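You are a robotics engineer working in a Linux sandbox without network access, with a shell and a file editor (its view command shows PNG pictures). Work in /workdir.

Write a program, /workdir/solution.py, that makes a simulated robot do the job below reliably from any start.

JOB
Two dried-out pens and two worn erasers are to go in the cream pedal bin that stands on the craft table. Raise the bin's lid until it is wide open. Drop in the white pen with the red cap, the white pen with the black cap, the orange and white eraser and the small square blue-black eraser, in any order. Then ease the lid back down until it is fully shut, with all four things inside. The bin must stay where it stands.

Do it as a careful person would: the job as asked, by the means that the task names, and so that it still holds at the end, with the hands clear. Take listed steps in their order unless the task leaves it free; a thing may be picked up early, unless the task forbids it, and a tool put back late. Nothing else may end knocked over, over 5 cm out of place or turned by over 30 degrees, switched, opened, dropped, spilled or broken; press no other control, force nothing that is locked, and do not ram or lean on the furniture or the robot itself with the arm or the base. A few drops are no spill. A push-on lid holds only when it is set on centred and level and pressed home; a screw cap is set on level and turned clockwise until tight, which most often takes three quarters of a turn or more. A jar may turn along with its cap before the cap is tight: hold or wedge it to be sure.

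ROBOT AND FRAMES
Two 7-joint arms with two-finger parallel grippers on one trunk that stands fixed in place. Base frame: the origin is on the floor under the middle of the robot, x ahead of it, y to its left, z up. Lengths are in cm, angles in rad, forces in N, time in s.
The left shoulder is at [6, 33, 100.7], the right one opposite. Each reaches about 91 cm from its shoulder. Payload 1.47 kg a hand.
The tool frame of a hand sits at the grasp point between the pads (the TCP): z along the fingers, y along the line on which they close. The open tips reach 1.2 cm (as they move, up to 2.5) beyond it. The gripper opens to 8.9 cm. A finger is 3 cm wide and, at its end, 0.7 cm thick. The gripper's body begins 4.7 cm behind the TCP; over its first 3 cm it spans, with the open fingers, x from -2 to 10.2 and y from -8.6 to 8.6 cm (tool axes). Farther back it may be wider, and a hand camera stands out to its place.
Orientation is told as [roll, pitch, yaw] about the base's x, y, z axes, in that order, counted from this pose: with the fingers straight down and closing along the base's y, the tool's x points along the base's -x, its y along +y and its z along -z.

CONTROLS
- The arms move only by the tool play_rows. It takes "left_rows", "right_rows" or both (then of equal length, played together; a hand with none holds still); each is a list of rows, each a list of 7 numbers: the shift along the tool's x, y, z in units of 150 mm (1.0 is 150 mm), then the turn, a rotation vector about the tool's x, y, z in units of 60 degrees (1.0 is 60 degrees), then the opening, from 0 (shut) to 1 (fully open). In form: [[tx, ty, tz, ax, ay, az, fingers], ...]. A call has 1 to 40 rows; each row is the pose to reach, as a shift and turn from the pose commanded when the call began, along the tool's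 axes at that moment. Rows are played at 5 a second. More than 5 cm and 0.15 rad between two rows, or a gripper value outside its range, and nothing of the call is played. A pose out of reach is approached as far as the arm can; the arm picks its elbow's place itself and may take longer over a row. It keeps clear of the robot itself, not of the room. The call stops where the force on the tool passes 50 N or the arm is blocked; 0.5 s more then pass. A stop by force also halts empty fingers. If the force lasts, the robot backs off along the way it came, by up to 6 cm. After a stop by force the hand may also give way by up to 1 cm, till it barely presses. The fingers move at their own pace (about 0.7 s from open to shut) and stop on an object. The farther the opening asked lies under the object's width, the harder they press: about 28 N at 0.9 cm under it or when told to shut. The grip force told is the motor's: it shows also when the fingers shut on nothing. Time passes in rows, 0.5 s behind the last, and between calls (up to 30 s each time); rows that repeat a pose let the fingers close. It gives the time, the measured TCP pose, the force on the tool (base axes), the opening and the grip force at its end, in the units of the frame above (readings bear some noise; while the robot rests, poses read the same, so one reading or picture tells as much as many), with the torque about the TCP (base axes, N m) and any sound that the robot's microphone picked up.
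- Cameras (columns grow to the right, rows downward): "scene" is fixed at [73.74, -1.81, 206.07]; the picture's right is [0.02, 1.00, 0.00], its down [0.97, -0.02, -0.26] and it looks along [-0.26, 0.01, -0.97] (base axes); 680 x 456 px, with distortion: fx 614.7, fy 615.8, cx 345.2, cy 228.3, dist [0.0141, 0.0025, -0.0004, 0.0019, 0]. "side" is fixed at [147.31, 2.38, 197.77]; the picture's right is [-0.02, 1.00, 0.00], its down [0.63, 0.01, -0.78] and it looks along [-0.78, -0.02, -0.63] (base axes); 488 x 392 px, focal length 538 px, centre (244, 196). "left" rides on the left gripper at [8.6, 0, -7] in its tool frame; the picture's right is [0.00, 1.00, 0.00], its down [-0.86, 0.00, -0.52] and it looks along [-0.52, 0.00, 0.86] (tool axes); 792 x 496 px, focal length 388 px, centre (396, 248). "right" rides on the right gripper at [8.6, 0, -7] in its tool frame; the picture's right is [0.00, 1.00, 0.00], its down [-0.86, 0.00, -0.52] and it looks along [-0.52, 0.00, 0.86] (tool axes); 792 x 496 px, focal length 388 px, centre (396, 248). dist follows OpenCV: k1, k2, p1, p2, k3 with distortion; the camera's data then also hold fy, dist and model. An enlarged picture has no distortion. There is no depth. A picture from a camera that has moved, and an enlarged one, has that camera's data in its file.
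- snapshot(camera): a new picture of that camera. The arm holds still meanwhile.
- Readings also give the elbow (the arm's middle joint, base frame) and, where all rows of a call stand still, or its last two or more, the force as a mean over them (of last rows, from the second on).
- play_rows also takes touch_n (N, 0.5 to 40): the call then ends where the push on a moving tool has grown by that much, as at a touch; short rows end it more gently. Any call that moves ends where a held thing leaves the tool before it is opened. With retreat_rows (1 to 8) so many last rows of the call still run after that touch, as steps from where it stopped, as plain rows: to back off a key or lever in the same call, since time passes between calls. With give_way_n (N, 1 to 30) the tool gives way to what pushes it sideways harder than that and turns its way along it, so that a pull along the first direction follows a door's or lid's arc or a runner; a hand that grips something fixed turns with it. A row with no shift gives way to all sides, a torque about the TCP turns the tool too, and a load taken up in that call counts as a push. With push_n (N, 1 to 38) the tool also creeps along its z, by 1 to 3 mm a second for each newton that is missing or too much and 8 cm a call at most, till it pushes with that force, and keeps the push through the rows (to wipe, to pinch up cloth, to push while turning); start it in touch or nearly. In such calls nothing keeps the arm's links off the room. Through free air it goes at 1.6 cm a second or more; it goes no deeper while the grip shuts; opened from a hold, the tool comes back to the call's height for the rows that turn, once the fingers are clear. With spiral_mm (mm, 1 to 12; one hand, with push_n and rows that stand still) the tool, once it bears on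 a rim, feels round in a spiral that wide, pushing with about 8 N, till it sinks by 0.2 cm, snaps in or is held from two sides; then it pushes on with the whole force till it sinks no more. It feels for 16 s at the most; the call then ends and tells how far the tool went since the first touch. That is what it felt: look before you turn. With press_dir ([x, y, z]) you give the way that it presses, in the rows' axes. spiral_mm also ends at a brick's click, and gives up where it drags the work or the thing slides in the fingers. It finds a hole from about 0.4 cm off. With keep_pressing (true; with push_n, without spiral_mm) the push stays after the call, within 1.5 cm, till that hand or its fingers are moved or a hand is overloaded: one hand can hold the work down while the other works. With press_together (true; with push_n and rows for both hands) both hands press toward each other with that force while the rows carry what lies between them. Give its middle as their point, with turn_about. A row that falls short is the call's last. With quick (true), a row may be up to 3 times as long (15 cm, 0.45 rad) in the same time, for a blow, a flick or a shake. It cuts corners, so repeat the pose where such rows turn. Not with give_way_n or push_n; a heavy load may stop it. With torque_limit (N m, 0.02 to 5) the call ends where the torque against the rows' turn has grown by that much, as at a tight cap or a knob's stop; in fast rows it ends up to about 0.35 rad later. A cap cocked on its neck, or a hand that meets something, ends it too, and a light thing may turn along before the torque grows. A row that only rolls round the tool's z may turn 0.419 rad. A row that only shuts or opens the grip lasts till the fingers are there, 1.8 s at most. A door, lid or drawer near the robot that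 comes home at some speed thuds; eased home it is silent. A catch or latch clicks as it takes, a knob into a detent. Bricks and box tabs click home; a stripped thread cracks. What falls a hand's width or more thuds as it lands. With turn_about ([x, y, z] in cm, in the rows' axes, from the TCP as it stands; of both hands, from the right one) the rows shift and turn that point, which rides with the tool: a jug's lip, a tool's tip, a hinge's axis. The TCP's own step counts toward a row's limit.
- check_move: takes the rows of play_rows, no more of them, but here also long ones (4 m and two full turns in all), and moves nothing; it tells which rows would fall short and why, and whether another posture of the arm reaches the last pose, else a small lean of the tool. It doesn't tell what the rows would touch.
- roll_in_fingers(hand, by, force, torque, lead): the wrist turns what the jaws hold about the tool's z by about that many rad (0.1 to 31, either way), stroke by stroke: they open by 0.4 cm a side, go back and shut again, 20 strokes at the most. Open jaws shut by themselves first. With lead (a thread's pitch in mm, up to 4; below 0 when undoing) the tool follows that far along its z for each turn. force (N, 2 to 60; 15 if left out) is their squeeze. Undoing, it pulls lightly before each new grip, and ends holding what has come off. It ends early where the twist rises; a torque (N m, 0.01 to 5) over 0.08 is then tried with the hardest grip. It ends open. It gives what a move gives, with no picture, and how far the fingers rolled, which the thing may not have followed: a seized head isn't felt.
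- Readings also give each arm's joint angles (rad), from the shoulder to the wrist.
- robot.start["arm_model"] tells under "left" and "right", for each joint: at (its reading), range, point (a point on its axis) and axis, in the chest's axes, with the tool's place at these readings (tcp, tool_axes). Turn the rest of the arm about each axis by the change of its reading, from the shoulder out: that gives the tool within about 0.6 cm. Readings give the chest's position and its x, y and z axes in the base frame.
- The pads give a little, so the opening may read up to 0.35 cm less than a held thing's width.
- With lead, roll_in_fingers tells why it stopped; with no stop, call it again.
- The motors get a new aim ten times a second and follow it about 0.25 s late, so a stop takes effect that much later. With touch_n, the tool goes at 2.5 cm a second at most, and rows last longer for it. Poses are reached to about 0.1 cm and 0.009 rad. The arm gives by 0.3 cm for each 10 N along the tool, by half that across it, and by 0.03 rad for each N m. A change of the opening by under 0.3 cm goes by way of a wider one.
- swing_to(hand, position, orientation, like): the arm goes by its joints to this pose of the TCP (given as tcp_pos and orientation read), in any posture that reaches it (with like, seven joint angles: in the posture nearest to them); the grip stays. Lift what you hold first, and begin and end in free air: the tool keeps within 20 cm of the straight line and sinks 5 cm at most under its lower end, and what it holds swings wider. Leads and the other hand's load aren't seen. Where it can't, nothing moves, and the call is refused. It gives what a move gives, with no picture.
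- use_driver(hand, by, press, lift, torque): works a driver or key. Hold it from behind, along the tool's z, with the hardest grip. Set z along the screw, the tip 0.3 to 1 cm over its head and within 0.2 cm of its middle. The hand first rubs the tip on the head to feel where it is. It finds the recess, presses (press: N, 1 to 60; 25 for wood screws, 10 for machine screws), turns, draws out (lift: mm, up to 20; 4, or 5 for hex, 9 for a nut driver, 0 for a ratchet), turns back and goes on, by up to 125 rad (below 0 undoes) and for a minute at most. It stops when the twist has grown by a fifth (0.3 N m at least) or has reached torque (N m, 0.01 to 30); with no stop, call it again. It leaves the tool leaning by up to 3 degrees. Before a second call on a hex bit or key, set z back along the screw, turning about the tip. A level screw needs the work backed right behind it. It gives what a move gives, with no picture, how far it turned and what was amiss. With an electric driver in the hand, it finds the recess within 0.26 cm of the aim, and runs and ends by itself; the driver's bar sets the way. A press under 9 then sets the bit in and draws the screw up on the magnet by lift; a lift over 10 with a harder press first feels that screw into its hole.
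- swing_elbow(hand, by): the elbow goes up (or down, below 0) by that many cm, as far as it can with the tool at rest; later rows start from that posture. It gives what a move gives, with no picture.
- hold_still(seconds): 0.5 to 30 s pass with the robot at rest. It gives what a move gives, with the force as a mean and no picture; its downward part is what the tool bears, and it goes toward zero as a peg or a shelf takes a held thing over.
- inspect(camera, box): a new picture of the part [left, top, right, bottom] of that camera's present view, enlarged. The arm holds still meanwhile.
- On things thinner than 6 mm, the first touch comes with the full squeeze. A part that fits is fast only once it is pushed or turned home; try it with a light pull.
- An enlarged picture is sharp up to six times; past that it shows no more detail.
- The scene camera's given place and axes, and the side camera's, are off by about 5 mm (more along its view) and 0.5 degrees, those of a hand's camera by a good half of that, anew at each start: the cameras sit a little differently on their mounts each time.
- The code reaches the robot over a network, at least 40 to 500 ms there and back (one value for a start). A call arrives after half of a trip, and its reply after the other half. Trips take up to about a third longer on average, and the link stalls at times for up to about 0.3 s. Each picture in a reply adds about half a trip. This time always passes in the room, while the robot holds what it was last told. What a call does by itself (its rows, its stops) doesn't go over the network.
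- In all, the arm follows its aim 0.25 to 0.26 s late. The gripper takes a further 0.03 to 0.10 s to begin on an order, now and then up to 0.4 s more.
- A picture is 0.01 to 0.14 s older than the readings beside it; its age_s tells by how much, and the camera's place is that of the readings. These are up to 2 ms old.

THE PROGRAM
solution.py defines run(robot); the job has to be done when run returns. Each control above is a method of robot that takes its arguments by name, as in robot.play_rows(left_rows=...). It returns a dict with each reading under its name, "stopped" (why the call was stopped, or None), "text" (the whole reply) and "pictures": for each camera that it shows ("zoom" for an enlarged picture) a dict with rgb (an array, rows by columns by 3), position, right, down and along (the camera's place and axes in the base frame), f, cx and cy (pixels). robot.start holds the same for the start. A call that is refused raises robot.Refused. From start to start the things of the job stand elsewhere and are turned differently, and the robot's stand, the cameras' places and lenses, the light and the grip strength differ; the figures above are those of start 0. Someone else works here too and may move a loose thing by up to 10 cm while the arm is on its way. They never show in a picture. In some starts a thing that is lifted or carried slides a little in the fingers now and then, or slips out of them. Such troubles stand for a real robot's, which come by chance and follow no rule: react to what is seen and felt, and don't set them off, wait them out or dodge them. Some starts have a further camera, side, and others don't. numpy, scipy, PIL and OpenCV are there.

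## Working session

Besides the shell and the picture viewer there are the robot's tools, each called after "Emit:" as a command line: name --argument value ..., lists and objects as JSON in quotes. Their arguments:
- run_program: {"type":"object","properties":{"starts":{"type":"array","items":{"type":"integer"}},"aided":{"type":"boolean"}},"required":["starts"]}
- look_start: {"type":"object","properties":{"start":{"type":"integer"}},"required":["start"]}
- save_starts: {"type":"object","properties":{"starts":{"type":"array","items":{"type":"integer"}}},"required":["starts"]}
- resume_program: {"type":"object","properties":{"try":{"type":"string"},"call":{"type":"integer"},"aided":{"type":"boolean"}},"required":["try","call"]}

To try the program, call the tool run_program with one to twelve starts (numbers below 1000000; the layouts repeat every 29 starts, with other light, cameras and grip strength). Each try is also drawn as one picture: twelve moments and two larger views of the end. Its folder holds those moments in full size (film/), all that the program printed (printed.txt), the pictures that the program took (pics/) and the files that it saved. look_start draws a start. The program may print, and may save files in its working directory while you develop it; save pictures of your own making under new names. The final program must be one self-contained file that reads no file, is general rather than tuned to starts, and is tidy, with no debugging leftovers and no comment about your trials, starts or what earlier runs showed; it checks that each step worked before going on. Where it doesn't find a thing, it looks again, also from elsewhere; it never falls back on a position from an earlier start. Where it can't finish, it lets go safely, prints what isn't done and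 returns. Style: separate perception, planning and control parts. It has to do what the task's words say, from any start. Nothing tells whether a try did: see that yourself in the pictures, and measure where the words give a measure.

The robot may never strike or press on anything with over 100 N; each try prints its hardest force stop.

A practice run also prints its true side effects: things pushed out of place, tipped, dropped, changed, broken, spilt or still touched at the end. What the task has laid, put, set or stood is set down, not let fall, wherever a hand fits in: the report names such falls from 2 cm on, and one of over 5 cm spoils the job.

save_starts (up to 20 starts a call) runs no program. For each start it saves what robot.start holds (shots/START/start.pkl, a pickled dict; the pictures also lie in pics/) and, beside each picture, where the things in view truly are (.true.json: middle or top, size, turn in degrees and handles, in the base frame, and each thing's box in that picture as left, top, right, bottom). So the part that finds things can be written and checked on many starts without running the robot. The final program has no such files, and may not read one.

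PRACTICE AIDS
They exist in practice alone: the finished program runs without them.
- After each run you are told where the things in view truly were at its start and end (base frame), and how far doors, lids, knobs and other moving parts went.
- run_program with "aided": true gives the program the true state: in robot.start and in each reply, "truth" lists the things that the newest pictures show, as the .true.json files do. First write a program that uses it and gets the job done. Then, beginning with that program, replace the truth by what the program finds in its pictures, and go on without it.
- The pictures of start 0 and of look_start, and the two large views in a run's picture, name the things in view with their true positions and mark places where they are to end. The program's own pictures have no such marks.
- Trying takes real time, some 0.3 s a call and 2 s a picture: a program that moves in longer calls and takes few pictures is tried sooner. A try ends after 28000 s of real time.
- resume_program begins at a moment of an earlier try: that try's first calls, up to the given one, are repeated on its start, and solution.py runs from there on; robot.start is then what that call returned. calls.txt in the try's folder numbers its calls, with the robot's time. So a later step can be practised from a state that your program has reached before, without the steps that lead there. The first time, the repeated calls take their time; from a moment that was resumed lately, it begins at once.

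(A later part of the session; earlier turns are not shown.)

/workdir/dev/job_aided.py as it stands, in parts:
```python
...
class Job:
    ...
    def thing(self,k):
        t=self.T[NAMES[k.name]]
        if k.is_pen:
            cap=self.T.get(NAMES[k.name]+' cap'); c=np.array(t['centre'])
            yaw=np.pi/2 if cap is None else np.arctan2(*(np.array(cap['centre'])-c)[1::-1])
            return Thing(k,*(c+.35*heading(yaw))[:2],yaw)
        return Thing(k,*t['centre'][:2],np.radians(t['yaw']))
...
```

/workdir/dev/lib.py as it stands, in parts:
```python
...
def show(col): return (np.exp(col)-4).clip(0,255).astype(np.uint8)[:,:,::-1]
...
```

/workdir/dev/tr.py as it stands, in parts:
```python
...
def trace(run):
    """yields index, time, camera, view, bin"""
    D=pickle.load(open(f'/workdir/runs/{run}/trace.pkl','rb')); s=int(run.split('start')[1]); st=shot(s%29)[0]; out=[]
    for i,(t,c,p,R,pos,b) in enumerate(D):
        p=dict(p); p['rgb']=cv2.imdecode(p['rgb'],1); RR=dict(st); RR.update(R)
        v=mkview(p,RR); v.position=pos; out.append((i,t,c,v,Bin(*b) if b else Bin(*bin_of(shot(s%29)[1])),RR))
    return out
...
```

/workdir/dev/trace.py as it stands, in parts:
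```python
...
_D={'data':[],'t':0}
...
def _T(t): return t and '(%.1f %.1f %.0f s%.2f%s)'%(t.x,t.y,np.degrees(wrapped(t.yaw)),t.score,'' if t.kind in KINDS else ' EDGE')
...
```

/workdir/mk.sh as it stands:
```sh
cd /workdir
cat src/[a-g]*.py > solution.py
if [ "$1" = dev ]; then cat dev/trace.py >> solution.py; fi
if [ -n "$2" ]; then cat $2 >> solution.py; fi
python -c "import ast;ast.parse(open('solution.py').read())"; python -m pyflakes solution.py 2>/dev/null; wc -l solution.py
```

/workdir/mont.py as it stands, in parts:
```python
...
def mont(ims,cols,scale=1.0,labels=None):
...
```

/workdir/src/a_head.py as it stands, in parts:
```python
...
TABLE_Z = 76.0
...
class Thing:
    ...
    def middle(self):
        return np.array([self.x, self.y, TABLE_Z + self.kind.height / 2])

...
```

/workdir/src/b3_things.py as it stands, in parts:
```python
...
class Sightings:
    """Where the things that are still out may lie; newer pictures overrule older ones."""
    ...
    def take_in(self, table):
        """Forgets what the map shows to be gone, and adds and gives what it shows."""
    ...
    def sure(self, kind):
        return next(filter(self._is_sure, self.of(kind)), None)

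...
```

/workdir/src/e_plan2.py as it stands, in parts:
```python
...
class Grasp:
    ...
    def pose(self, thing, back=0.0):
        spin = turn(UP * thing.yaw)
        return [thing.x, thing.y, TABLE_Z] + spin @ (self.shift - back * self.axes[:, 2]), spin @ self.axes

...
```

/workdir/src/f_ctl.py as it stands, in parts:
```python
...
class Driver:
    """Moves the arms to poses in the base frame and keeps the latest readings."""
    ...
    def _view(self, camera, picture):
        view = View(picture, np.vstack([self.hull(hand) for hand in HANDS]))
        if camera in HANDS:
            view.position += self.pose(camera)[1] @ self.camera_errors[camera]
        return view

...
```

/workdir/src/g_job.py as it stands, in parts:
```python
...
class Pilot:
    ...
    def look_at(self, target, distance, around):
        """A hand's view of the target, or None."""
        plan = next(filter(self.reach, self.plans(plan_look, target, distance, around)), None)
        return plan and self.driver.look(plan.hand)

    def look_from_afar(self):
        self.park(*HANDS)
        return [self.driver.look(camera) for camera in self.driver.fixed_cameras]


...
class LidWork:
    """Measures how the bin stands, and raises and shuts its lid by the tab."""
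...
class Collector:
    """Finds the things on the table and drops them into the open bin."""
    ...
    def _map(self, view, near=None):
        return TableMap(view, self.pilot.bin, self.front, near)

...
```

Emit:
run_program --starts '[84,85,86,104,106,107,108,109,110,111,112,97]'

```text
start 84: the program ran to its end; ended at 425 s after 180 calls; force stops 0; side effects: none; picture: runs/034_start84/film.png
truly, at the start (base frame, cm): pedal bin lid middle [67.1, -1.0, 112.3], turned to -0.0 degrees (shut 0.0, open 94.0); eraser middle [44.2, 11.0, 76.6], turned -80.0 degrees; pedal bin middle [67.0, -1.0, 93.2], turned 93.0 degrees; navy eraser block middle [57.6, -27.4, 76.6], turned -130.0 degrees; black fine liner middle [47.1, -24.7, 76.6], turned 0.0 degrees; red fine liner middle [46.0, 26.4, 76.6], turned 0.0 degrees
truly, at the end (base frame, cm): pedal bin lid middle [67.1, -1.0, 112.3], turned to -0.0 degrees (shut 0.0, open 94.0); eraser middle [73.6, 6.1, 79.0], turned -47.0 degrees; pedal bin middle [67.0, -1.0, 93.2], turned 93.0 degrees; navy eraser block middle [57.7, -1.0, 79.0], turned -112.0 degrees
truly, parts that move: pedal bin lid turns from 0 (shut) to 94 (open) degrees: -0 at the start, -0 to 94 on the way, -0 at the end; pedal turns from 0 (shut) to 6 (open) degrees: -0 at the start, -0 to -0 on the way, -0 at the end; stamping platform lid turns from 0 (shut) to 115 (open) degrees: -0.2 at the start, -0.2 to -0.2 on the way, -0.2 at the end; heat tool switch slides from 0 (shut) to 8 (open) mm: 0 at the start, 0 to 0 on the way, 0 at the end; stamp cleaner pump slides from 0 (shut) to 6 (open) mm: -0 at the start, -0 to -0 on the way, -0 at the end
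L(75,-1) L(75,-0) BIN 66.81 -0.86 yaw 2.7 (+90: 92.7) n=6 
ARC left c4.0 0>94 t=90 seen 94 
red ca t=103 (46.1 26.6 90 s1.00) 0.4/s0.93 0.4/s0.87 l c4.0 q0[0,0,0,0,0] w1.14 <thud> 
black  t=147 (46.9 -24.4 90 s1.00) 0.2/s1.00 0.0/s1.00 r c6.2 q0[0,0,0,0,0] w1.11 <thud> 
orange t=210 (44.1 11.1 -78 s0.99) 0.0/s1.00 0.0/s0.98 l c5.0 q0[0,2,0,0,0] NOGRIP AFAR L(44,11) 
orange t=270 (42.4 2.0 -77 s1.00) 0.3/s1.00 0.3/s1.00 r c5.3 q0[0,-1,0,-2,0] w2.20 <thud> 
blue-b t=316 (57.6 -27.8 51 s0.86) 0.7/s0.87 0.7/s0.87 r c4.4 q0[0,0,0,0,0] w2.84 <thud> 
ARC left c4.4 94>0 t=410 seen 0 Done: all four things are in the bin and its lid is shut.
cpu 29 t 424

start 85: the program ran to its end; ended at 333 s after 120 calls; force stops 0; side effects: none; picture: runs/034_start85/film.png
truly, at the start (base frame, cm): pedal bin lid middle [58.9, 2.7, 112.3], turned to -0.0 degrees (shut 0.0, open 94.0); eraser middle [50.6, 28.5, 76.6], turned -15.0 degrees; pedal bin middle [58.9, 2.8, 93.2], turned -3.0 degrees; navy eraser block middle [36.6, -7.1, 76.6], turned -4.0 degrees; black fine liner middle [42.1, -19.7, 76.6], turned 0.0 degrees; red fine liner middle [41.0, 31.4, 76.6], turned 0.0 degrees
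truly, at the end (base frame, cm): pedal bin lid middle [58.9, 2.7, 112.3], turned to -0.0 degrees (shut 0.0, open 94.0); eraser middle [56.5, 3.6, 79.5], turned 17.0 degrees; pedal bin middle [58.9, 2.8, 93.2], turned -4.0 degrees; navy eraser block middle [61.2, -3.2, 79.0], turned 150.0 degrees; black fine liner middle [63.4, 9.2, 79.0], turned 52.0 degrees; red fine liner middle [59.7, 3.2, 79.0], turned 112.0 degrees
truly, parts that move: pedal bin lid turns from 0 (shut) to 94 (open) degrees: -0 at the start, -0 to 94 on the way, -0 at the end; pedal turns from 0 (shut) to 6 (open) degrees: -0 at the start, -0 to -0 on the way, -0 at the end; stamping platform lid turns from 0 (shut) to 115 (open) degrees: -0.2 at the start, -0.2 to -0.2 on the way, -0.2 at the end; heat tool switch slides from 0 (shut) to 8 (open) mm: 0 at the start, 0 to 0 on the way, 0 at the end; stamp cleaner pump slides from 0 (shut) to 6 (open) mm: -0 at the start, -0 to -0 on the way, -0 at the end
L(58,-6) L(58,-5) BIN 59.04 2.95 yaw 266.1 (+90: -3.9) n=6 
ARC left c0.9 0>94 t=66 seen 94 
red ca t=82 (41.1 31.8 90 s1.00) 0.2/s1.00 0.3/s1.00 l c3.2 q0[0,-2,0,0,0] w1.12 <thud> 
black  t=138 (42.2 -18.9 89 s1.00) 0.2/s0.98 0.1/s0.79 l c1.2 q0[0,0,0,0,0] w1.15 <thud> 
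orange t=175 (51.1 28.3 -16 s1.00) 0.6/s1.00 0.7/s0.99 l c2.9 q0[0,0,0,0,0] w2.24 <thud> 
blue-b t=220 (36.7 -6.7 -3 s0.66) 0.5/s0.89 0.4/s0.88 l c1.8 q1[0,0,0,0,0] w2.83 <thud> 
ARC left c0.6 94>0 t=320 seen 0 Done: all four things are in the bin and its lid is shut.
cpu 23 t 333

start 86: the program ran to its end; ended at 434 s after 156 calls; force stops 0; side effects: none; picture: runs/034_start86/film.png
truly, at the start (base frame, cm): pedal bin lid middle [63.0, 4.6, 112.3], turned to -0.0 degrees (shut 0.0, open 94.0); eraser middle [57.7, 24.3, 76.6], turned 65.0 degrees; pedal bin middle [62.9, 4.6, 93.2], turned 76.0 degrees; navy eraser block middle [62.2, -33.1, 76.6], turned 55.0 degrees; black fine liner middle [52.1, -19.7, 76.6], turned 0.0 degrees; red fine liner middle [51.0, 31.4, 76.6], turned 0.0 degrees
truly, at the end (base frame, cm): pedal bin lid middle [63.0, 4.6, 112.3], turned to -0.0 degrees (shut 0.0, open 94.0); eraser middle [61.7, -1.4, 79.5], turned -127.0 degrees; pedal bin middle [62.9, 4.6, 93.2], turned 76.0 degrees; navy eraser block middle [63.5, 5.1, 79.0], turned 91.0 degrees; black fine liner middle [63.5, 12.3, 79.0], turned -98.0 degrees; red fine liner middle [68.7, 2.7, 79.0], turned -172.0 degrees
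truly, parts that move: pedal bin lid turns from 0 (shut) to 94 (open) degrees: -0 at the start, -0 to 94 on the way, -0 at the end; pedal turns from 0 (shut) to 6 (open) degrees: -0 at the start, -0 to -0 on the way, -0 at the end; stamp cleaner pump slides from 0 (shut) to 6 (open) mm: -0 at the start, -0 to -0 on the way, -0 at the end; heat tool switch slides from 0 (shut) to 8 (open) mm: 0 at the start, 0 to 0 on the way, 0 at the end; stamping platform lid turns from 0 (shut) to 115 (open) degrees: -0.2 at the start, -0.2 to -0.2 on the way, -0.2 at the end; seal press lever turns from 24 (shut) to 0 (open) degrees: 24 at the start, 24 to 24 on the way, 24 at the end
L(71,3) L(71,3) BIN 62.79 4.69 yaw 346.8 (+90: 76.8) n=6 
ARC right c1.2 0>94 t=111 seen 94 
red ca t=130 (51.5 31.7 90 s1.00) 0.6/s1.00 0.6/s1.00 l c4.3 q0[0,0,0,0,0] w1.13 <thud> 
black  t=192 (52.2 -19.4 89 s1.00) 0.3/s0.94 0.3/s0.94 r c3.0 q0[0,0,0,0,0] w1.10 <thud> 
orange t=244 (58.2 24.3 66 s1.00) (57.3 23.7 66 s1.00) (57.3 23.6 65 s1.00) l c7.4 q0[0,-6,0,0,0] w2.18 <thud> 
blue-b t=308 (62.2 -33.2 53 s0.74) 0.4/s0.91 0.4/s0.80 r c2.4 q0[0,0,0,0,0] w2.79 <thud> 
ARC right c0.7 94>0 t=418 seen 0 Done: all four things are in the bin and its lid is shut.
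cpu 25 t 434

start 104: the program ran to its end; ended at 339 s after 130 calls; force stops 0; side effects: none; picture: runs/034_start104/film.png
truly, at the start (base frame, cm): pedal bin lid middle [59.9, -30.0, 112.3], turned to -0.0 degrees (shut 0.0, open 94.0); eraser middle [63.5, -13.4, 76.6], turned 17.0 degrees; pedal bin middle [60.0, -30.0, 93.2], turned -90.0 degrees; navy eraser block middle [47.1, -51.5, 76.6], turned 123.0 degrees; black fine liner middle [42.1, -49.7, 76.6], turned 0.0 degrees; red fine liner middle [41.0, 1.4, 76.6], turned 0.0 degrees; pedal middle [45.0, -30.0, 79.9], turned to -0.0 degrees (shut 0.0, open 6.0)
truly, at the end (base frame, cm): pedal bin lid middle [59.9, -30.0, 112.3], turned to -0.0 degrees (shut 0.0, open 94.0); eraser middle [63.4, -29.2, 79.0], turned -37.0 degrees; pedal bin middle [60.0, -30.0, 93.2], turned -90.0 degrees; navy eraser block middle [58.5, -30.8, 79.6], turned -64.0 degrees; black fine liner middle [61.4, -32.6, 79.0], turned 88.0 degrees; red fine liner middle [61.8, -25.9, 79.0], turned -113.0 degrees
truly, parts that move: pedal bin lid turns from 0 (shut) to 94 (open) degrees: -0 at the start, -0 to 94 on the way, -0 at the end; pedal turns from 0 (shut) to 6 (open) degrees: -0 at the start, -0 to -0 on the way, -0 at the end; heat tool switch slides from 0 (shut) to 8 (open) mm: 0 at the start, 0 to 0 on the way, 0 at the end
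L(52,-30) L(51,-30) BIN 59.91 -30.21 yaw 181.0 (+90: -89.0) n=6 
ARC right c4.6 0>94 t=56 seen 93 
red ca t=70 (41.3 1.7 90 s0.99) 0.6/s1.00 0.6/s1.00 r c1.6 q0[0,0,0,0,0] w1.11 <thud> 
black  t=111 (42.1 -49.7 89 s1.00) 0.8/s0.92 0.7/s0.78 r c3.5 q0[0,1,5,0,0] w1.25 <thud> 
orange t=149 (63.8 -13.8 15 s0.79) 0.4/s1.00 0.3/s1.00 r c12.2 q1[0,-3,-3,0,0] w6.33 <thud> 
blue-b t=201 (47.0 -51.5 33 s0.82) 0.2/s0.78 0.2/s0.86 r c4.1 q0[-1,2,0,0,-2] w2.78 <thud> 
ARC right c3.9 94>0 t=328 seen 0 Done: all four things are in the bin and its lid is shut.
cpu 25 t 338

start 106: the program ran to its end; ended at 364 s after 143 calls; force stops 0; side effects: none; picture: runs/034_start106/film.png
truly, at the start (base frame, cm): pedal bin lid middle [58.3, 7.2, 112.3], turned to -0.0 degrees (shut 0.0, open 94.0); eraser middle [67.9, 23.6, 76.6], turned 175.0 degrees; pedal bin middle [58.3, 7.1, 93.2], turned 178.0 degrees; navy eraser block middle [65.8, -30.3, 76.6], turned 62.0 degrees; black fine liner middle [57.1, -14.7, 76.6], turned 0.0 degrees; red fine liner middle [56.0, 36.4, 76.6], turned 0.0 degrees
truly, at the end (base frame, cm): pedal bin lid middle [58.3, 7.2, 112.3], turned to -0.0 degrees (shut 0.0, open 94.0); eraser middle [58.7, 6.8, 79.0], turned 144.0 degrees; pedal bin middle [58.3, 7.1, 93.2], turned 178.0 degrees; navy eraser block middle [60.6, 10.5, 79.9], turned -13.0 degrees; black fine liner middle [60.4, 9.7, 79.0], turned -126.0 degrees; red fine liner middle [66.5, 7.5, 79.0], turned 180.0 degrees
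truly, parts that move: pedal bin lid turns from 0 (shut) to 94 (open) degrees: -0 at the start, -0 to 94 on the way, -0 at the end; pedal turns from 0 (shut) to 6 (open) degrees: -0 at the start, -0 to -0 on the way, -0 at the end; stamping platform lid turns from 0 (shut) to 115 (open) degrees: -0.2 at the start, -0.2 to -0.2 on the way, -0.2 at the end; heat tool switch slides from 0 (shut) to 8 (open) mm: 0 at the start, 0 to 0 on the way, 0 at the end; stamp cleaner pump slides from 0 (shut) to 6 (open) mm: -0 at the start, -0 to -0 on the way, -0 at the end; seal press lever turns from 24 (shut) to 0 (open) degrees: 24 at the start, 24 to 24 on the way, 24 at the end
L(59,15) L(59,16) BIN 58.22 7.09 yaw 87.5 (+90: 177.5) n=6 
ARC right c0.9 0>94 t=76 seen 93 
red ca t=92 (56.1 36.6 90 s1.00) 0.3/s0.95 0.3/s0.90 l c1.8 q0[0,0,0,0,0] w1.13 <thud> 
black  t=129 (57.0 -14.4 89 s0.86) 0.4/s0.74 0.5/s0.77 r c3.3 q0[0,-1,0,0,0] w1.10 <thud> 
orange t=180 (67.4 24.0 171 s0.85) 0.4/s0.86 0.3/s0.86 l c7.3 q0[7,0,0,0,-1] w2.19 <thud> 
blue-b t=238 (65.7 -30.3 63 s0.91) 0.4/s0.90 0.5/s0.72 r c3.1 q0[0,0,0,0,0] w2.79 <thud> 
ARC right c0.6 94>0 t=347 seen 0 Done: all four things are in the bin and its lid is shut.
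cpu 22 t 364

start 107: the program ran to its end; ended at 342 s after 127 calls; force stops 0; side effects: none; picture: runs/034_start107/film.png
truly, at the start (base frame, cm): pedal bin lid middle [62.1, 10.1, 112.3], turned to -0.0 degrees (shut 0.0, open 94.0); eraser middle [41.5, 20.5, 76.6], turned -135.0 degrees; pedal bin middle [62.0, 10.1, 93.2], turned 105.0 degrees; navy eraser block middle [46.2, -24.2, 76.6], turned 108.0 degrees; black fine liner middle [47.1, -14.7, 76.6], turned 0.0 degrees; red fine liner middle [46.0, 36.4, 76.6], turned 0.0 degrees
truly, at the end (base frame, cm): pedal bin lid middle [62.1, 10.1, 112.3], turned to -0.0 degrees (shut 0.0, open 94.0); eraser middle [58.3, 9.3, 79.0], turned -70.0 degrees; pedal bin middle [62.0, 10.1, 93.2], turned 105.0 degrees; navy eraser block middle [65.2, 11.1, 79.0], turned 176.0 degrees; black fine liner middle [69.5, 6.8, 79.0], turned -27.0 degrees; red fine liner middle [68.6, 8.9, 79.0], turned 152.0 degrees
truly, parts that move: pedal bin lid turns from 0 (shut) to 94 (open) degrees: -0 at the start, -0 to 94 on the way, -0 at the end; pedal turns from 0 (shut) to 6 (open) degrees: -0 at the start, -0 to -0 on the way, -0 at the end; heat tool switch slides from 0 (shut) to 8 (open) mm: 0 at the start, 0 to 0 on the way, 0 at the end; stamp cleaner pump slides from 0 (shut) to 6 (open) mm: -0 at the start, -0 to -0 on the way, -0 at the end
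L(70,12) L(70,12) BIN 61.86 10.13 yaw 14.3 (+90: 104.3) n=6 
ARC left c0.6 0>94 t=84 seen 95 
red ca t=95 (45.9 37.0 90 s1.00) 0.4/s0.99 0.2/s0.93 l c2.7 q0[0,0,0,0,0] w1.11 <thud> 
black  t=139 (46.8 -13.9 89 s1.00) 0.7/s0.97 0.6/s0.89 l c4.5 q0[0,1,0,0,0] w1.10 NOTRAVEL left True <thud> 
orange t=190 (41.5 20.7 -132 s0.88) 0.3/s0.85 0.2/s0.88 l c3.0 q0[0,3,0,0,0] w2.20 <thud> 
blue-b t=227 (46.4 -24.4 18 s0.64) 0.4/s0.81 0.3/s0.77 l c4.8 q1[0,1,0,0,0] w2.84 <thud> 
ARC left c0.7 94>0 t=328 seen 0 Done: all four things are in the bin and its lid is shut.
cpu 24 t 342

start 108: the program ran to its end; ended at 342 s after 138 calls; force stops 0; side effects: none; picture: runs/034_start108/film.png
truly, at the start (base frame, cm): pedal bin lid middle [52.9, 5.8, 112.3], turned to -0.0 degrees (shut 0.0, open 94.0); eraser middle [45.8, 41.6, 76.6], turned 58.0 degrees; pedal bin middle [52.9, 5.7, 93.2], turned -173.0 degrees; navy eraser block middle [43.7, -23.3, 76.6], turned 13.0 degrees; black fine liner middle [37.1, -19.7, 76.6], turned 0.0 degrees; red fine liner middle [36.0, 31.4, 76.6], turned 0.0 degrees
truly, at the end (base frame, cm): pedal bin lid middle [52.9, 5.8, 112.3], turned to -0.0 degrees (shut 0.0, open 94.0); eraser middle [55.5, 7.7, 79.0], turned -81.0 degrees; pedal bin middle [52.9, 5.7, 93.2], turned -173.0 degrees; navy eraser block middle [48.7, 5.8, 79.0], turned -83.0 degrees; black fine liner middle [58.2, -0.5, 79.0], turned -50.0 degrees; red fine liner middle [53.4, 5.4, 79.0], turned 35.0 degrees
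truly, parts that move: pedal bin lid turns from 0 (shut) to 94 (open) degrees: -0 at the start, -0 to 94 on the way, -0 at the end; pedal turns from 0 (shut) to 6 (open) degrees: -0 at the start, -0 to -0 on the way, -0 at the end; heat tool switch slides from 0 (shut) to 8 (open) mm: 0 at the start, 0 to 0 on the way, 0 at the end; stamp cleaner pump slides from 0 (shut) to 6 (open) mm: -0 at the start, -0 to -0 on the way, -0 at the end; stamping platform lid turns from 0 (shut) to 115 (open) degrees: -0.2 at the start, -0.2 to -0.2 on the way, -0.2 at the end
L(52,14) L(52,14) BIN 52.91 5.75 yaw 97.1 (+90: -172.9) n=6 
ARC right c0.8 0>94 t=74 seen 94 
red ca t=90 (36.0 31.6 90 s1.00) 0.4/s0.97 0.4/s0.90 l c2.0 q0[0,0,0,0,0] w1.09 <thud> 
black  t=131 (37.2 -19.0 89 s1.00) 0.1/s1.00 0.0/s0.95 l c2.3 q0[0,0,0,0,0] w1.14 <thud> 
orange t=175 (46.2 42.1 59 s0.84) 0.8/s1.00 0.9/s1.00 l c1.4 q0[0,0,0,0,0] w2.20 <thud> 
blue-b t=218 (43.9 -23.2 14 s0.90) 0.2/s0.80 0.3/s0.85 l c2.5 q0[0,2,0,0,0] w2.79 <thud> 
ARC right c0.7 94>0 t=327 seen 0 Done: all four things are in the bin and its lid is shut.
cpu 24 t 342

start 109: the program ran to its end; ended at 336 s after 131 calls; force stops 0; side effects: none; picture: runs/034_start109/film.png
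truly, at the start (base frame, cm): pedal bin lid middle [43.6, 4.9, 112.3], turned to -0.0 degrees (shut 0.0, open 94.0); eraser middle [43.7, 28.8, 76.6], turned -151.0 degrees; pedal bin middle [43.6, 4.8, 93.2], turned 178.0 degrees; navy eraser block middle [49.7, -33.6, 76.6], turned -78.0 degrees; black fine liner middle [37.1, -19.7, 76.6], turned 0.0 degrees; red fine liner middle [36.0, 31.4, 76.6], turned 0.0 degrees
truly, at the end (base frame, cm): pedal bin lid middle [43.6, 4.9, 112.3], turned to -0.0 degrees (shut 0.0, open 94.0); eraser middle [51.0, 2.9, 79.5], turned -50.0 degrees; pedal bin middle [43.6, 4.8, 93.2], turned 178.0 degrees; navy eraser block middle [44.3, -1.0, 79.0], turned -73.0 degrees; black fine liner middle [37.5, 8.1, 79.6], turned -34.0 degrees; red fine liner middle [40.7, 5.4, 79.0], turned -9.0 degrees
truly, parts that move: pedal bin lid turns from 0 (shut) to 94 (open) degrees: -0 at the start, -0 to 94 on the way, -0 at the end; pedal turns from 0 (shut) to 6 (open) degrees: -0 at the start, -0 to -0 on the way, -0 at the end; heat tool switch slides from 0 (shut) to 8 (open) mm: 0 at the start, 0 to 0 on the way, 0 at the end; stamp cleaner pump slides from 0 (shut) to 6 (open) mm: -0 at the start, -0 to -0 on the way, -0 at the end
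L(44,13) L(44,13) BIN 43.65 4.74 yaw 88.0 (+90: 178.0) n=6 
ARC right c0.9 0>94 t=60 seen 94 
red ca t=80 (36.2 31.5 90 s1.00) 0.4/s1.00 0.5/s0.90 l c2.6 q0[0,2,0,0,0] w1.13 <thud> 
black  t=115 (37.3 -19.0 89 s0.99) 0.4/s0.92 0.4/s0.90 r c3.4 q0[0,2,0,0,0] w1.14 <thud> 
orange t=159 (43.8 29.0 -151 s1.00) 0.6/s1.00 0.7/s0.98 l c1.6 q0[0,0,0,0,0] w2.21 <thud> 
blue-b t=210 (49.9 -33.4 11 s0.85) 0.4/s0.91 0.5/s0.86 r c2.9 q0[0,0,0,0,0] w2.78 <thud> 
ARC right c0.8 94>0 t=324 seen 0 Done: all four things are in the bin and its lid is shut.
cpu 28 t 336

start 110: the program ran to its end; ended at 374 s after 145 calls; force stops 0; side effects: none; picture: runs/034_start110/film.png
truly, at the start (base frame, cm): pedal bin lid middle [52.9, -1.3, 112.3], turned to -0.0 degrees (shut 0.0, open 94.0); eraser middle [46.9, 16.5, 76.6], turned 110.0 degrees; pedal bin middle [52.9, -1.2, 93.2], turned -2.0 degrees; navy eraser block middle [36.7, -37.0, 76.6], turned -71.0 degrees; black fine liner middle [37.1, -24.7, 76.6], turned 0.0 degrees; red fine liner middle [36.0, 26.4, 76.6], turned 0.0 degrees
truly, at the end (base frame, cm): pedal bin lid middle [52.9, -1.3, 112.3], turned to -0.0 degrees (shut 0.0, open 94.0); eraser middle [53.3, -3.6, 79.0], turned -144.0 degrees; pedal bin middle [52.9, -1.2, 93.2], turned -2.0 degrees; navy eraser block middle [52.1, -0.1, 79.8], turned -153.0 degrees; red fine liner middle [47.2, 2.0, 79.0], turned -57.0 degrees
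truly, parts that move: pedal bin lid turns from 0 (shut) to 94 (open) degrees: -0 at the start, -0 to 94 on the way, -0 at the end; pedal turns from 0 (shut) to 6 (open) degrees: -0 at the start, -0 to -0 on the way, -0 at the end; stamping platform lid turns from 0 (shut) to 115 (open) degrees: -0.2 at the start, -0.2 to -0.2 on the way, -0.2 at the end; heat tool switch slides from 0 (shut) to 8 (open) mm: 0 at the start, 0 to 0 on the way, 0 at the end; stamp cleaner pump slides from 0 (shut) to 6 (open) mm: -0 at the start, -0 to -0 on the way, -0 at the end
L(53,-10) L(52,-10) BIN 52.66 -1.08 yaw 268.5 (+90: -1.5) n=6 
ARC left c0.9 0>94 t=64 seen 94 
red ca t=82 (35.7 26.7 90 s1.00) 0.3/s1.00 0.3/s1.00 r c2.5 q0[0,1,0,0,0] w1.12 <thud> 
black  t=132 (37.3 -24.2 89 s0.99) 0.5/s1.00 0.6/s1.00 r c2.3 q0[0,0,0,0,0] w1.09 <thud> 
orange t=166 (46.9 16.2 111 s0.94) 0.1/s1.00 0.1/s0.98 l c3.8 q0[0,-3,0,0,0] NOGRIP AFAR 
orange t=219 (38.6 19.7 112 s1.00) 0.6/s1.00 0.5/s0.97 l c2.8 q0[0,1,0,0,0] w2.21 <thud> 
blue-b t=261 (36.2 -36.3 19 s0.89) 0.9/s0.88 0.8/s0.89 r c2.2 q1[0,0,0,0,0] w2.79 <thud> 
ARC left c0.5 94>0 t=361 seen 0 Done: all four things are in the bin and its lid is shut.
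cpu 30 t 374

start 111: the program ran to its end; ended at 369 s after 150 calls; force stops 0; side effects: none; picture: runs/034_start111/film.png
truly, at the start (base frame, cm): pedal bin lid middle [45.8, 5.9, 112.3], turned to -0.0 degrees (shut 0.0, open 94.0); eraser middle [45.4, 42.7, 76.6], turned 13.0 degrees; pedal bin middle [45.8, 5.8, 93.2], turned -161.0 degrees; navy eraser block middle [45.5, -35.2, 76.6], turned -143.0 degrees; black fine liner middle [37.1, -19.7, 76.6], turned 0.0 degrees; red fine liner middle [36.0, 31.4, 76.6], turned 0.0 degrees
truly, at the end (base frame, cm): pedal bin lid middle [45.8, 5.9, 112.3], turned to -0.0 degrees (shut 0.0, open 94.0); eraser middle [45.8, 6.6, 79.0], turned -47.0 degrees; pedal bin middle [45.8, 5.8, 93.2], turned -161.0 degrees; navy eraser block middle [45.9, 6.7, 80.1], turned 132.0 degrees; black fine liner middle [38.4, 0.9, 79.0], turned -149.0 degrees; red fine liner middle [54.4, 7.6, 79.0], turned 15.0 degrees
truly, parts that move: pedal bin lid turns from 0 (shut) to 94 (open) degrees: -0 at the start, -0 to 94 on the way, -0 at the end; pedal turns from 0 (shut) to 6 (open) degrees: -0 at the start, -0 to -0 on the way, -0 at the end; heat tool switch slides from 0 (shut) to 8 (open) mm: 0 at the start, 0 to 0 on the way, 0 at the end; stamp cleaner pump slides from 0 (shut) to 6 (open) mm: -0 at the start, -0 to -0 on the way, -0 at the end; stamping platform lid turns from 0 (shut) to 115 (open) degrees: -0.2 at the start, -0.2 to -0.2 on the way, -0.2 at the end; seal press lever turns from 24 (shut) to 0 (open) degrees: 24 at the start, 24 to 24 on the way, 24 at the end
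L(43,14) L(43,14) BIN 45.84 5.83 yaw 109.4 (+90: -160.6) n=6 
ARC right c0.9 0>94 t=68 seen 95 
red ca t=87 (36.2 31.7 90 s1.00) 0.3/s1.00 0.3/s0.98 l c1.9 q0[0,0,0,0,0] w1.10 <thud> 
black  t=124 (37.4 -19.2 89 s0.99) 0.2/s0.99 0.2/s0.97 r c2.7 q0[0,0,0,0,0] w1.11 <thud> 
orange t=180 (45.8 42.9 14 s1.00) 0.5/s1.00 0.6/s1.00 l c2.4 q0[0,1,0,0,0] w2.19 <thud> 
blue-b t=236 (45.6 -35.2 37 s0.73) 0.2/s0.94 0.2/s0.87 r c2.2 q0[0,0,0,0,0] w2.79 <thud> 
ARC right c0.6 94>0 t=354 seen 0 Done: all four things are in the bin and its lid is shut.
cpu 28 t 369

start 112: the program ran to its end; ended at 1210 s after 557 calls; force stops 0; side effects: none; picture: runs/034_start112/film.png
truly, at the start (base frame, cm): pedal bin lid middle [56.8, -11.9, 112.3], turned to -0.0 degrees (shut 0.0, open 94.0); eraser middle [60.6, 29.9, 76.6], turned -30.0 degrees; pedal bin middle [56.8, -11.8, 93.2], turned 3.0 degrees; navy eraser block middle [68.5, -35.5, 76.6], turned 39.0 degrees; black fine liner middle [47.1, -34.7, 76.6], turned 0.0 degrees; red fine liner middle [46.0, 16.4, 76.6], turned 0.0 degrees
truly, at the end (base frame, cm): pedal bin lid middle [56.8, -11.9, 112.3], turned to -0.0 degrees (shut 0.0, open 94.0); eraser middle [79.9, 33.5, 79.2], turned -67.0 degrees; pedal bin middle [56.8, -11.8, 93.2], turned 3.0 degrees
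truly, parts that move: pedal bin lid turns from 0 (shut) to 94 (open) degrees: -0 at the start, -0 to 94 on the way, -0 at the end; pedal turns from 0 (shut) to 6 (open) degrees: -0 at the start, -0 to -0 on the way, -0 at the end; stamping platform lid turns from 0 (shut) to 115 (open) degrees: -0.2 at the start, -0.3 to -0.2 on the way, -0.3 at the end; heat tool switch slides from 0 (shut) to 8 (open) mm: 0 at the start, 0 to 0 on the way, 0 at the end; embossing machine crank turns from 0 (shut) to 360 (open) degrees: 0 at the start, 0 to 0 on the way, 0 at the end; embossing folder turns from 0 (shut) to 115 (open) degrees: -0 at the start, -0 to -0 on the way, -0 at the end; embossing machine bed slides from 0 (shut) to 235 (open) mm: 0 at the start, 0 to 0 on the way, 0 at the end; stamp cleaner pump slides from 0 (shut) to 6 (open) mm: -0 at the start, -0 to -0 on the way, -0 at the end
L(57,-20) L(57,-20) BIN 56.70 -11.96 yaw 272.7 (+90: 2.7) n=6 
ARC left c1.1 0>94 t=66 seen 94 
red ca t=81 (46.2 17.1 90 s0.98) 0.5/s0.99 0.4/s0.97 l c3.4 q0[0,0,0,0,0] w1.12 <thud> 
black  t=121 (47.2 -34.3 89 s1.00) 0.3/s0.97 0.4/s0.97 r c1.8 q0[0,0,0,0,0] w1.13 <thud> 
orange t=174 (60.9 29.8 -25 s0.96) 0.1/s1.00 0.0/s1.00 l c4.5 q0[0,0,0,0,0] w2.17 
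  NOTARR t=216 left stopped in row 12 (left hand): the held thing left the tool; the commanded pose is now the measured one [19.5 43.9  1.5] [-1.2, -1.0, 1.4] w0.01 <thud> NOTRAVEL left True NOTIN [72. 30. 76.] AFAR L(72,30) L(72,46) 
orange t=243 (80.7 31.3 -68 s0.65 EDGE) None l c12.8 q1[-3,3,0,0,0] NOGRIP AFAR L(81,31) L(72,46) 
orange t=279 (80.5 30.0 -67 s0.75 EDGE) None l c17.5 q1[1,5,0,0,0] NOGRIP AFAR L(81,30) L(72,46) L(67,6) L(45,46) L(46,6) L(78,-12) L(36,-12) L(67,-30) L(46,-30) L(72,-46) L(45,-46) 
orange t=419 None None l c14.0 q1[2,-3,0,0,0] NOGRIP AFAR L(81,30) L(72,46) L(67,6) L(45,46) L(46,6) NOPLAN plan_look L(78,-12)X L(36,-12) L(67,-30) L(46,-30) L(72,-46) L(45,-46) 
orange t=534 None 
blue-b t=534 (68.3 -35.6 39 s0.92) 0.1/s0.88 0.1/s0.88 r c1.2 q1[0,1,0,0,0] w2.80 <thud> AFAR L(81,30) L(72,46) L(67,6) L(45,46) L(46,6) L(78,-12) L(36,-12) L(67,-30) L(46,-30) L(72,-46) L(45,-46) 
orange t=691 None None l c11.3 q0[4,3,0,0,0] NOGRIP AFAR L(81,30) L(72,46) L(67,6) L(45,46) L(46,6) L(78,-12) L(36,-12) L(67,-30) L(46,-30) L(72,-46) L(45,-46) 
orange t=841 None None l c17.4 q1[-4,-2,0,0,0] NOGRIP AFAR L(81,30) L(72,46) L(67,6) L(45,46) L(46,6) NOPLAN plan_look L(78,-12)X L(36,-12) L(67,-30) L(46,-30) L(72,-46) L(45,-46) 
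orange t=961 None None l c16.1 q1[-4,3,0,0,0] NOGRIP AFAR L(81,30) L(72,46) L(67,6) L(45,46) L(46,6) L(78,-12) L(36,-12) L(67,-30) L(46,-30) L(72,-46) L(45,-46) 
orange t=1121 None 
ARC left c0.7 94>0 t=1195 seen 0 Not done: the orange and white eraser is not in the bin.
cpu 81 t 1210

start 97: the program ran to its end; ended at 335 s after 129 calls; force stops 0; side effects: none; picture: runs/034_start97/film.png
truly, at the start (base frame, cm): pedal bin lid middle [49.8, -10.3, 112.3], turned to -0.0 degrees (shut 0.0, open 94.0); eraser middle [43.4, 10.4, 76.6], turned -7.0 degrees; pedal bin middle [49.8, -10.4, 93.2], turned -165.0 degrees; navy eraser block middle [28.5, -36.4, 76.6], turned -156.0 degrees; black fine liner middle [32.1, -24.7, 76.6], turned 0.0 degrees; red fine liner middle [31.0, 26.4, 76.6], turned 0.0 degrees
truly, at the end (base frame, cm): pedal bin lid middle [49.8, -10.3, 112.3], turned to -0.0 degrees (shut 0.0, open 94.0); eraser middle [45.4, -12.9, 79.5], turned -44.0 degrees; pedal bin middle [49.8, -10.4, 93.2], turned -165.0 degrees; navy eraser block middle [48.8, -12.8, 79.9], turned 84.0 degrees; black fine liner middle [53.4, -4.7, 79.0], turned -138.0 degrees; red fine liner middle [49.2, -9.6, 79.0], turned -118.0 degrees
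truly, parts that move: pedal bin lid turns from 0 (shut) to 94 (open) degrees: -0 at the start, -0 to 94 on the way, -0 at the end; pedal turns from 0 (shut) to 6 (open) degrees: -0 at the start, -0 to -0 on the way, -0 at the end; heat tool switch slides from 0 (shut) to 8 (open) mm: 0 at the start, 0 to 0 on the way, 0 at the end; stamp cleaner pump slides from 0 (shut) to 6 (open) mm: -0 at the start, -0 to -0 on the way, -0 at the end
L(47,-2) L(47,-2) BIN 49.65 -10.49 yaw 105.1 (+90: -164.9) n=6 
ARC right c0.7 0>94 t=68 seen 94 
red ca t=89 (30.9 26.9 90 s1.00) 0.4/s1.00 0.5/s1.00 r c2.2 q0[0,0,0,0,0] w1.14 <thud> 
black  t=130 (32.1 -24.1 89 s1.00) 0.1/s0.99 0.0/s0.77 l c2.3 q0[0,0,0,0,0] w1.13 <thud> 
orange t=181 (43.5 10.5 -6 s1.00) 0.1/s1.00 0.1/s1.00 l c5.4 q1[3,0,0,0,0] w6.52 <thud> 
blue-b t=226 (28.5 -36.4 24 s0.87) 0.2/s0.81 0.1/s0.81 l c3.2 q1[0,1,0,0,0] w2.86 <thud> 
ARC right c0.4 94>0 t=321 seen 0 Done: all four things are in the bin and its lid is shut.
cpu 27 t 335
```

```bash
cd /workdir/dev && python tr.py 034_start112 | head -c 2500; echo; python tr.py 034_start84; python tr.py 034_start110; grep -n "" ../runs/034_start112/calls.txt | sed -n 78,100p | cut -c1-220
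```

```text
034_start112 [(0, 0, 'si'), (1, 0, 'sc'), (2, 0, 'le'), (3, 0, 'ri'), (4, 11, 'ri'), (5, 16, 'ri'), (6, 81, 'sc'), (7, 90, 'le'), (8, 95, 'le'), (9, 146, 'ri'), (10, 151, 'ri'), (11, 199, 'le'), (12, 204, 'le'), (13, 230, 'si'), (14, 230, 'sc'), (15, 237, 'le'), (16, 243, 'le'), (17, 251, 'le'), (18, 262, 'si'), (19, 262, 'sc'), (20, 276, 'le'), (21, 279, 'le'), (22, 288, 'le'), (23, 301, 'si'), (24, 301, 'sc'), (25, 311, 'le'), (26, 314, 'le'), (27, 319, 'le'), (28, 326, 'le'), (29, 338, 'le'), (30, 359, 'ri'), (31, 380, 'le'), (32, 398, 'ri'), (33, 406, 'ri'), (34, 412, 'ri'), (35, 419, 'ri'), (36, 450, 'le'), (37, 456, 'si'), (38, 456, 'sc'), (39, 466, 'le'), (40, 470, 'le'), (41, 475, 'le'), (42, 483, 'le'), (43, 488, 'le'), (44, 494, 'le'), (45, 513, 'ri'), (46, 519, 'ri'), (47, 525, 'ri'), (48, 534, 'ri'), (49, 543, 'ri'), (50, 548, 'ri'), (51, 580, 'si'), (52, 580, 'sc'), (53, 588, 'le'), (54, 592, 'le'), (55, 596, 'le'), (56, 603, 'le'), (57, 610, 'le'), (58, 636, 'ri'), (59, 651, 'le'), (60, 665, 'ri'), (61, 674, 'ri'), (62, 681, 'ri'), (63, 691, 'ri'), (64, 725, 'le'), (65, 732, 'si'), (66, 732, 'sc'), (67, 742, 'le'), (68, 746, 'le'), (69, 753, 'le'), (70, 763, 'le'), (71, 767, 'le'), (72, 791, 'ri'), (73, 805, 'le'), (74, 821, 'ri'), (75, 826, 'ri'), (76, 832, 'ri'), (77, 841, 'ri'), (78, 876, 'le'), (79, 881, 'si'), (80, 881, 'sc'), (81, 891, 'le'), (82, 894, 'le'), (83, 898, 'le'), (84, 910, 'le'), (85, 915, 'le'), (86, 922, 'le'), (87, 941, 'ri'), (88, 947, 'ri'), (89, 953, 'ri'), (90, 961, 'ri'), (91, 987, 'le'), (92, 997, 'si'), (93, 997, 'sc'), (94, 1008, 'le'), (95, 1011, 'le'), (96, 1022, 'le'), (97, 1031, 'le'), (98, 1053, 'ri'), (99, 1073, 'le'), (100, 1091, 'ri'), (101, 1100, 'ri'), (102, 1108, 'ri'), (103, 1115, 'ri'), (104, 1121, 'ri'),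 (105, 1141, 'sc'), (106, 1210, 'sc')]

034_start84 [(0, 0, 'si'), (1, 0, 'sc'), (2, 0, 'le'), (3, 0, 'ri'), (4, 18, 'ri'), (5, 40, 'le'), (6, 103, 'sc'), (7, 112, 'le'), (8, 117, 'le'), (9, 178, 'ri'), (10, 184, 'ri'), (11, 239, 'le'), (12, 244, 'le'), (13, 264, 'si'), (14, 264, 'sc'), (15, 270, 'le'), (16, 284, 'ri'), (17, 288, 'ri'), (18, 324, 'ri'), (19, 329, 'ri'), (20, 358, 'sc'), (21, 424, 'sc')]
034_start110 [(0, 0, 'si'), (1, 0, 'sc'), (2, 0, 'le'), (3, 0, 'ri'), (4, 11, 'ri'), (5, 15, 'ri'), (6, 82, 'sc'), (7, 95, 'ri'), (8, 100, 'ri'), (9, 139, 'ri'), (10, 143, 'ri'), (11, 190, 'le'), (12, 195, 'le'), (13, 219, 'si'), (14, 219, 'sc'), (15, 228, 'le'), (16, 232, 'le'), (17, 278, 'ri'), (18, 282, 'ri'), (19, 312, 'sc'), (20, 374, 'sc')]
78:78 216.3 s play_rows
79:79 225.0 s play_rows
80:80 226.0 s play_rows
81:81 227.0 s swing_elbow
82:82 229.2 s play_rows
83:83 230.2 s swing_elbow
84:84 230.2 s snapshot
85:85 230.4 s snapshot
86:86 236.4 s play_rows
87:87 237.2 s swing_to
88:88 237.2 s snapshot
89:89 242.0 s play_rows
90:90 243.3 s swing_elbow
91:91 243.4 s snapshot
92:92 249.7 s play_rows
93:93 251.3 s play_rows
94:94 251.4 s snapshot
95:95 252.4 s play_rows
96:96 258.4 s play_rows
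97:97 259.4 s swing_elbow
98:98 261.0 s play_rows
99:99 262.0 s swing_elbow
100:100 262.1 s snapshot
```

View /workdir/runs/034_start112/film.png

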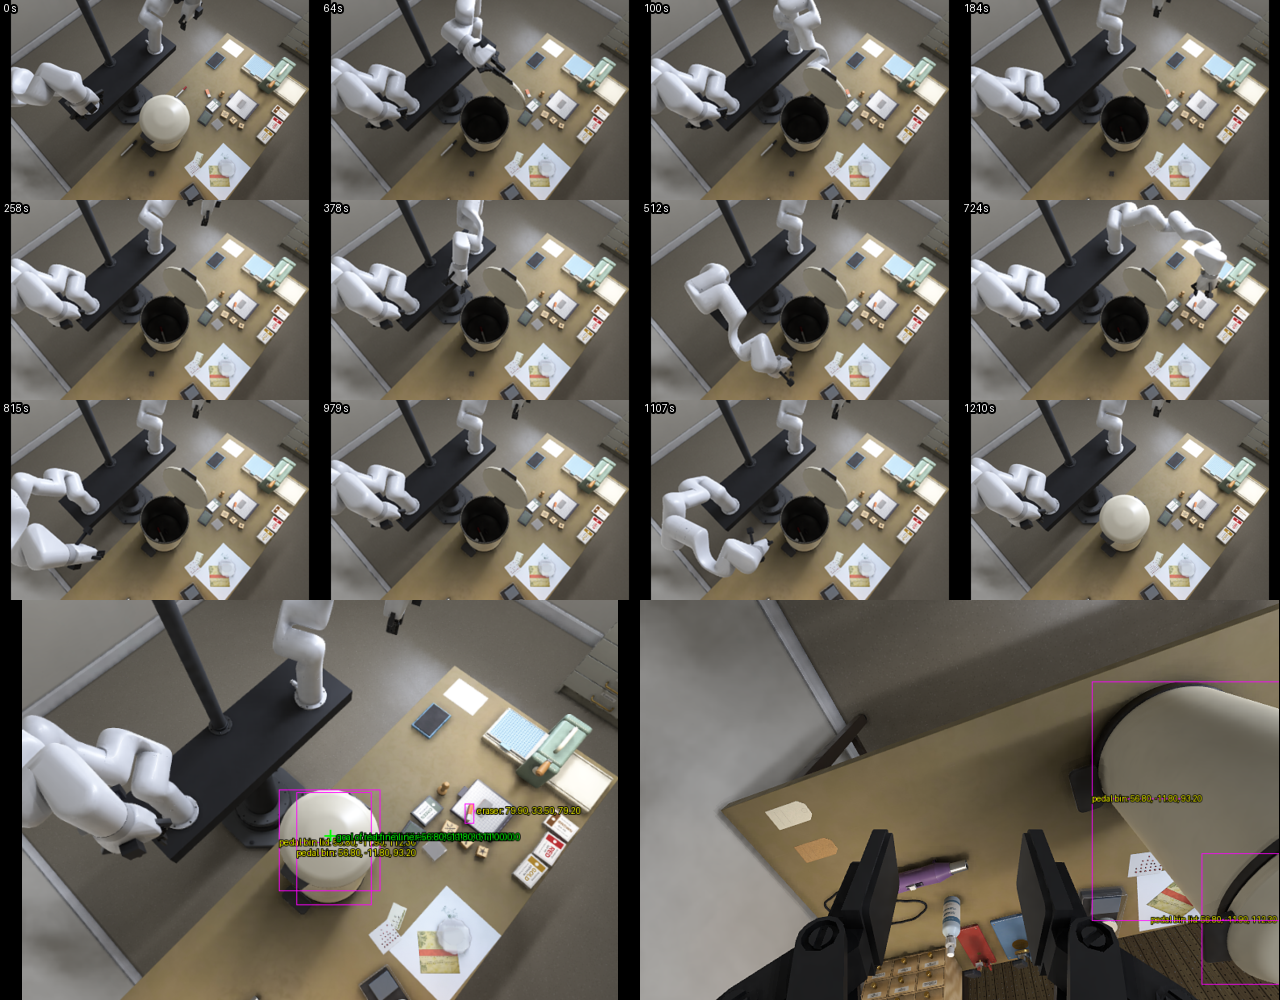

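```bash
cd /workdir && cp -r src dev/old/src_v3 && cat > dev/x_slip.py <<'EOF'


# ---- experiment: let go of the load at a random moment of the carry, and record pictures with the truth
_S={'left':None,'count':{},'rng':None,'truth':[],'slips':[]}
_NAMES={'pen with the red cap':'red fine liner','pen with the black cap':'black fine liner','orange and white eraser':'eraser','blue-black eraser':'navy eraser block'}
SLIPS=2
_carry0=Collector._carry
def _carry(self,plan,thing):
    if _S['rng'] is None: _S['rng']=np.random.default_rng(int(thing.x*1e4))
    n=_S['count'][thing.kind.name]=_S['count'].get(thing.kind.name,0)+1
    _S['left']=int(_S['rng'].integers(4,45)) if n<=SLIPS else None
    _S['hand']=plan.hand; _S['open']=plan.grasp.opening; _S['slipped']=None
    r=_carry0(self,plan,thing); _S['left']=None
    if _S['slipped'] is not None: after_slip(self,thing,_S['slipped'])
    return r
Collector._carry=_carry
_play0=Driver.play
def _play(self,hand,poses,openings=None,touch=None):
    if _S['left'] is None or hand!=_S['hand'] or openings is not None: return _play0(self,hand,poses,openings,touch)
    k=_S['left']
    if k>=len(poses):
        _S['left']-=len(poses); return _play0(self,hand,poses,openings,touch)
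    _S['left']=None
    part=list(poses[:k+3]); part+=[part[-1]]*(k+3-len(part))
    _play0(self,hand,part,[0.]*k+[_S['open']]*3)
    _S['slipped']=self.pose(hand)[0]
    _play0(self,hand,[self.aim[hand]]*4,0.)
    return False
Driver.play=_play
def _look(self,camera):
    reply=self.robot.snapshot(camera=camera); _S['truth'].append((len(_D['data']),reply.get('truth')))
    return self._view(camera,reply['pictures'][camera])
Driver.look=_look
def _true(kind,since):
    for i,T in _S['truth'][::-1]:
        for t in T or []:
            if i>=since and t['name']==_NAMES[kind.name]: return np.array(t['centre'])
EOF
cat > dev/x_slipdata.py <<'EOF'
_put0=Collector.put_in
def _put(self,kind):
    if not _S.get('before'): _S['before']=1; self.pilot.look_from_afar()
    if kind.name in _S.setdefault('skip',set()): return True
    r=_put0(self,kind); _S['skip'].add(kind.name); return r
Collector.put_in=_put
def after_slip(self,thing,place):
    first=len(_D['data']); pilot=self.pilot
    for v in pilot.look_from_afar(): self.sightings.take_in(self._map(v))
    c=_true(thing.kind,first); at=place if c is None else c
    inbin=np.hypot(*(at-pilot.bin.foot)[:2])<12
    if not inbin and (c is None or c[2]>70):
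        out=np.arctan2(*(at-pilot.bin.foot)[1::-1]); tgt=np.array([*at[:2],TABLE_Z])
        for side in ((-1.2,1.2,0) if not self.sightings.sure(thing.kind) or (c is not None and c[2]>76.8) else ()):
            v=pilot.look_at(tgt,30.,out+side)
            if v: self.sightings.take_in(self._map(v,tgt))
        c=_true(thing.kind,first)
    s=self.sightings.sure(thing.kind)
    _S['slips'].append((thing.kind.name,first,len(_D['data']),place,c))
    _p('\nSLIP',thing.kind.name[-12:],'from',thing.middle[:2].round(0),'at',place.round(0),'to',c,'BIN' if inbin else '',_T(s),'\n')
    if not s or c is None or c[2]>77.3: _S['lost']=thing.kind.name
_loc0=Collector._locate
Collector._locate=lambda s,kind: None if _S.get('lost')==kind.name else _loc0(s,kind)
Sightings.likely=lambda s,kind: None
_set0=LidWork.set_to
LidWork.set_to=lambda s,goal: goal and _set0(s,goal)
_q=_p
def _p(*a):
    if a and 'SLIP' in str(a[0]): print(*[str(x).strip() for x in a])
_run2=run
def run(robot):
    _run2(robot); pickle.dump((_S['truth'],_S['slips']),open('truth.pkl','wb'))
EOF
cat dev/x_slip.py dev/x_slipdata.py > /tmp/x.py && sh mk.sh dev /tmp/x.py
cd dev && cat > t_ch.py <<'EOF'
from tr import *
D=trace('034_start112'); a,b=D[6][3],D[14][3]
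d=cv2.GaussianBlur(b.colour,(0,0),1)-cv2.GaussianBlur(a.colour,(0,0),1)
print(np.median(d,(0,1)),np.percentile(np.abs(d).max(-1),[50,90,99]))
ims=[show(a.colour),show(b.colour),(128+d*400).clip(0,255).astype(np.uint8)[:,:,::-1]]+[show(D[i][3].colour) for i in (15,16,17)]
cv2.imwrite('/workdir/view/tr.png',mont([cv2.resize(i,(680,456)) for i in ims],3,.9,['']*6))
EOF
python t_ch.py
```

```text
1980 solution.py
[0.04160309 0.04189849 0.04225492] [0.04588699 0.06071308 0.2292317 ]
```

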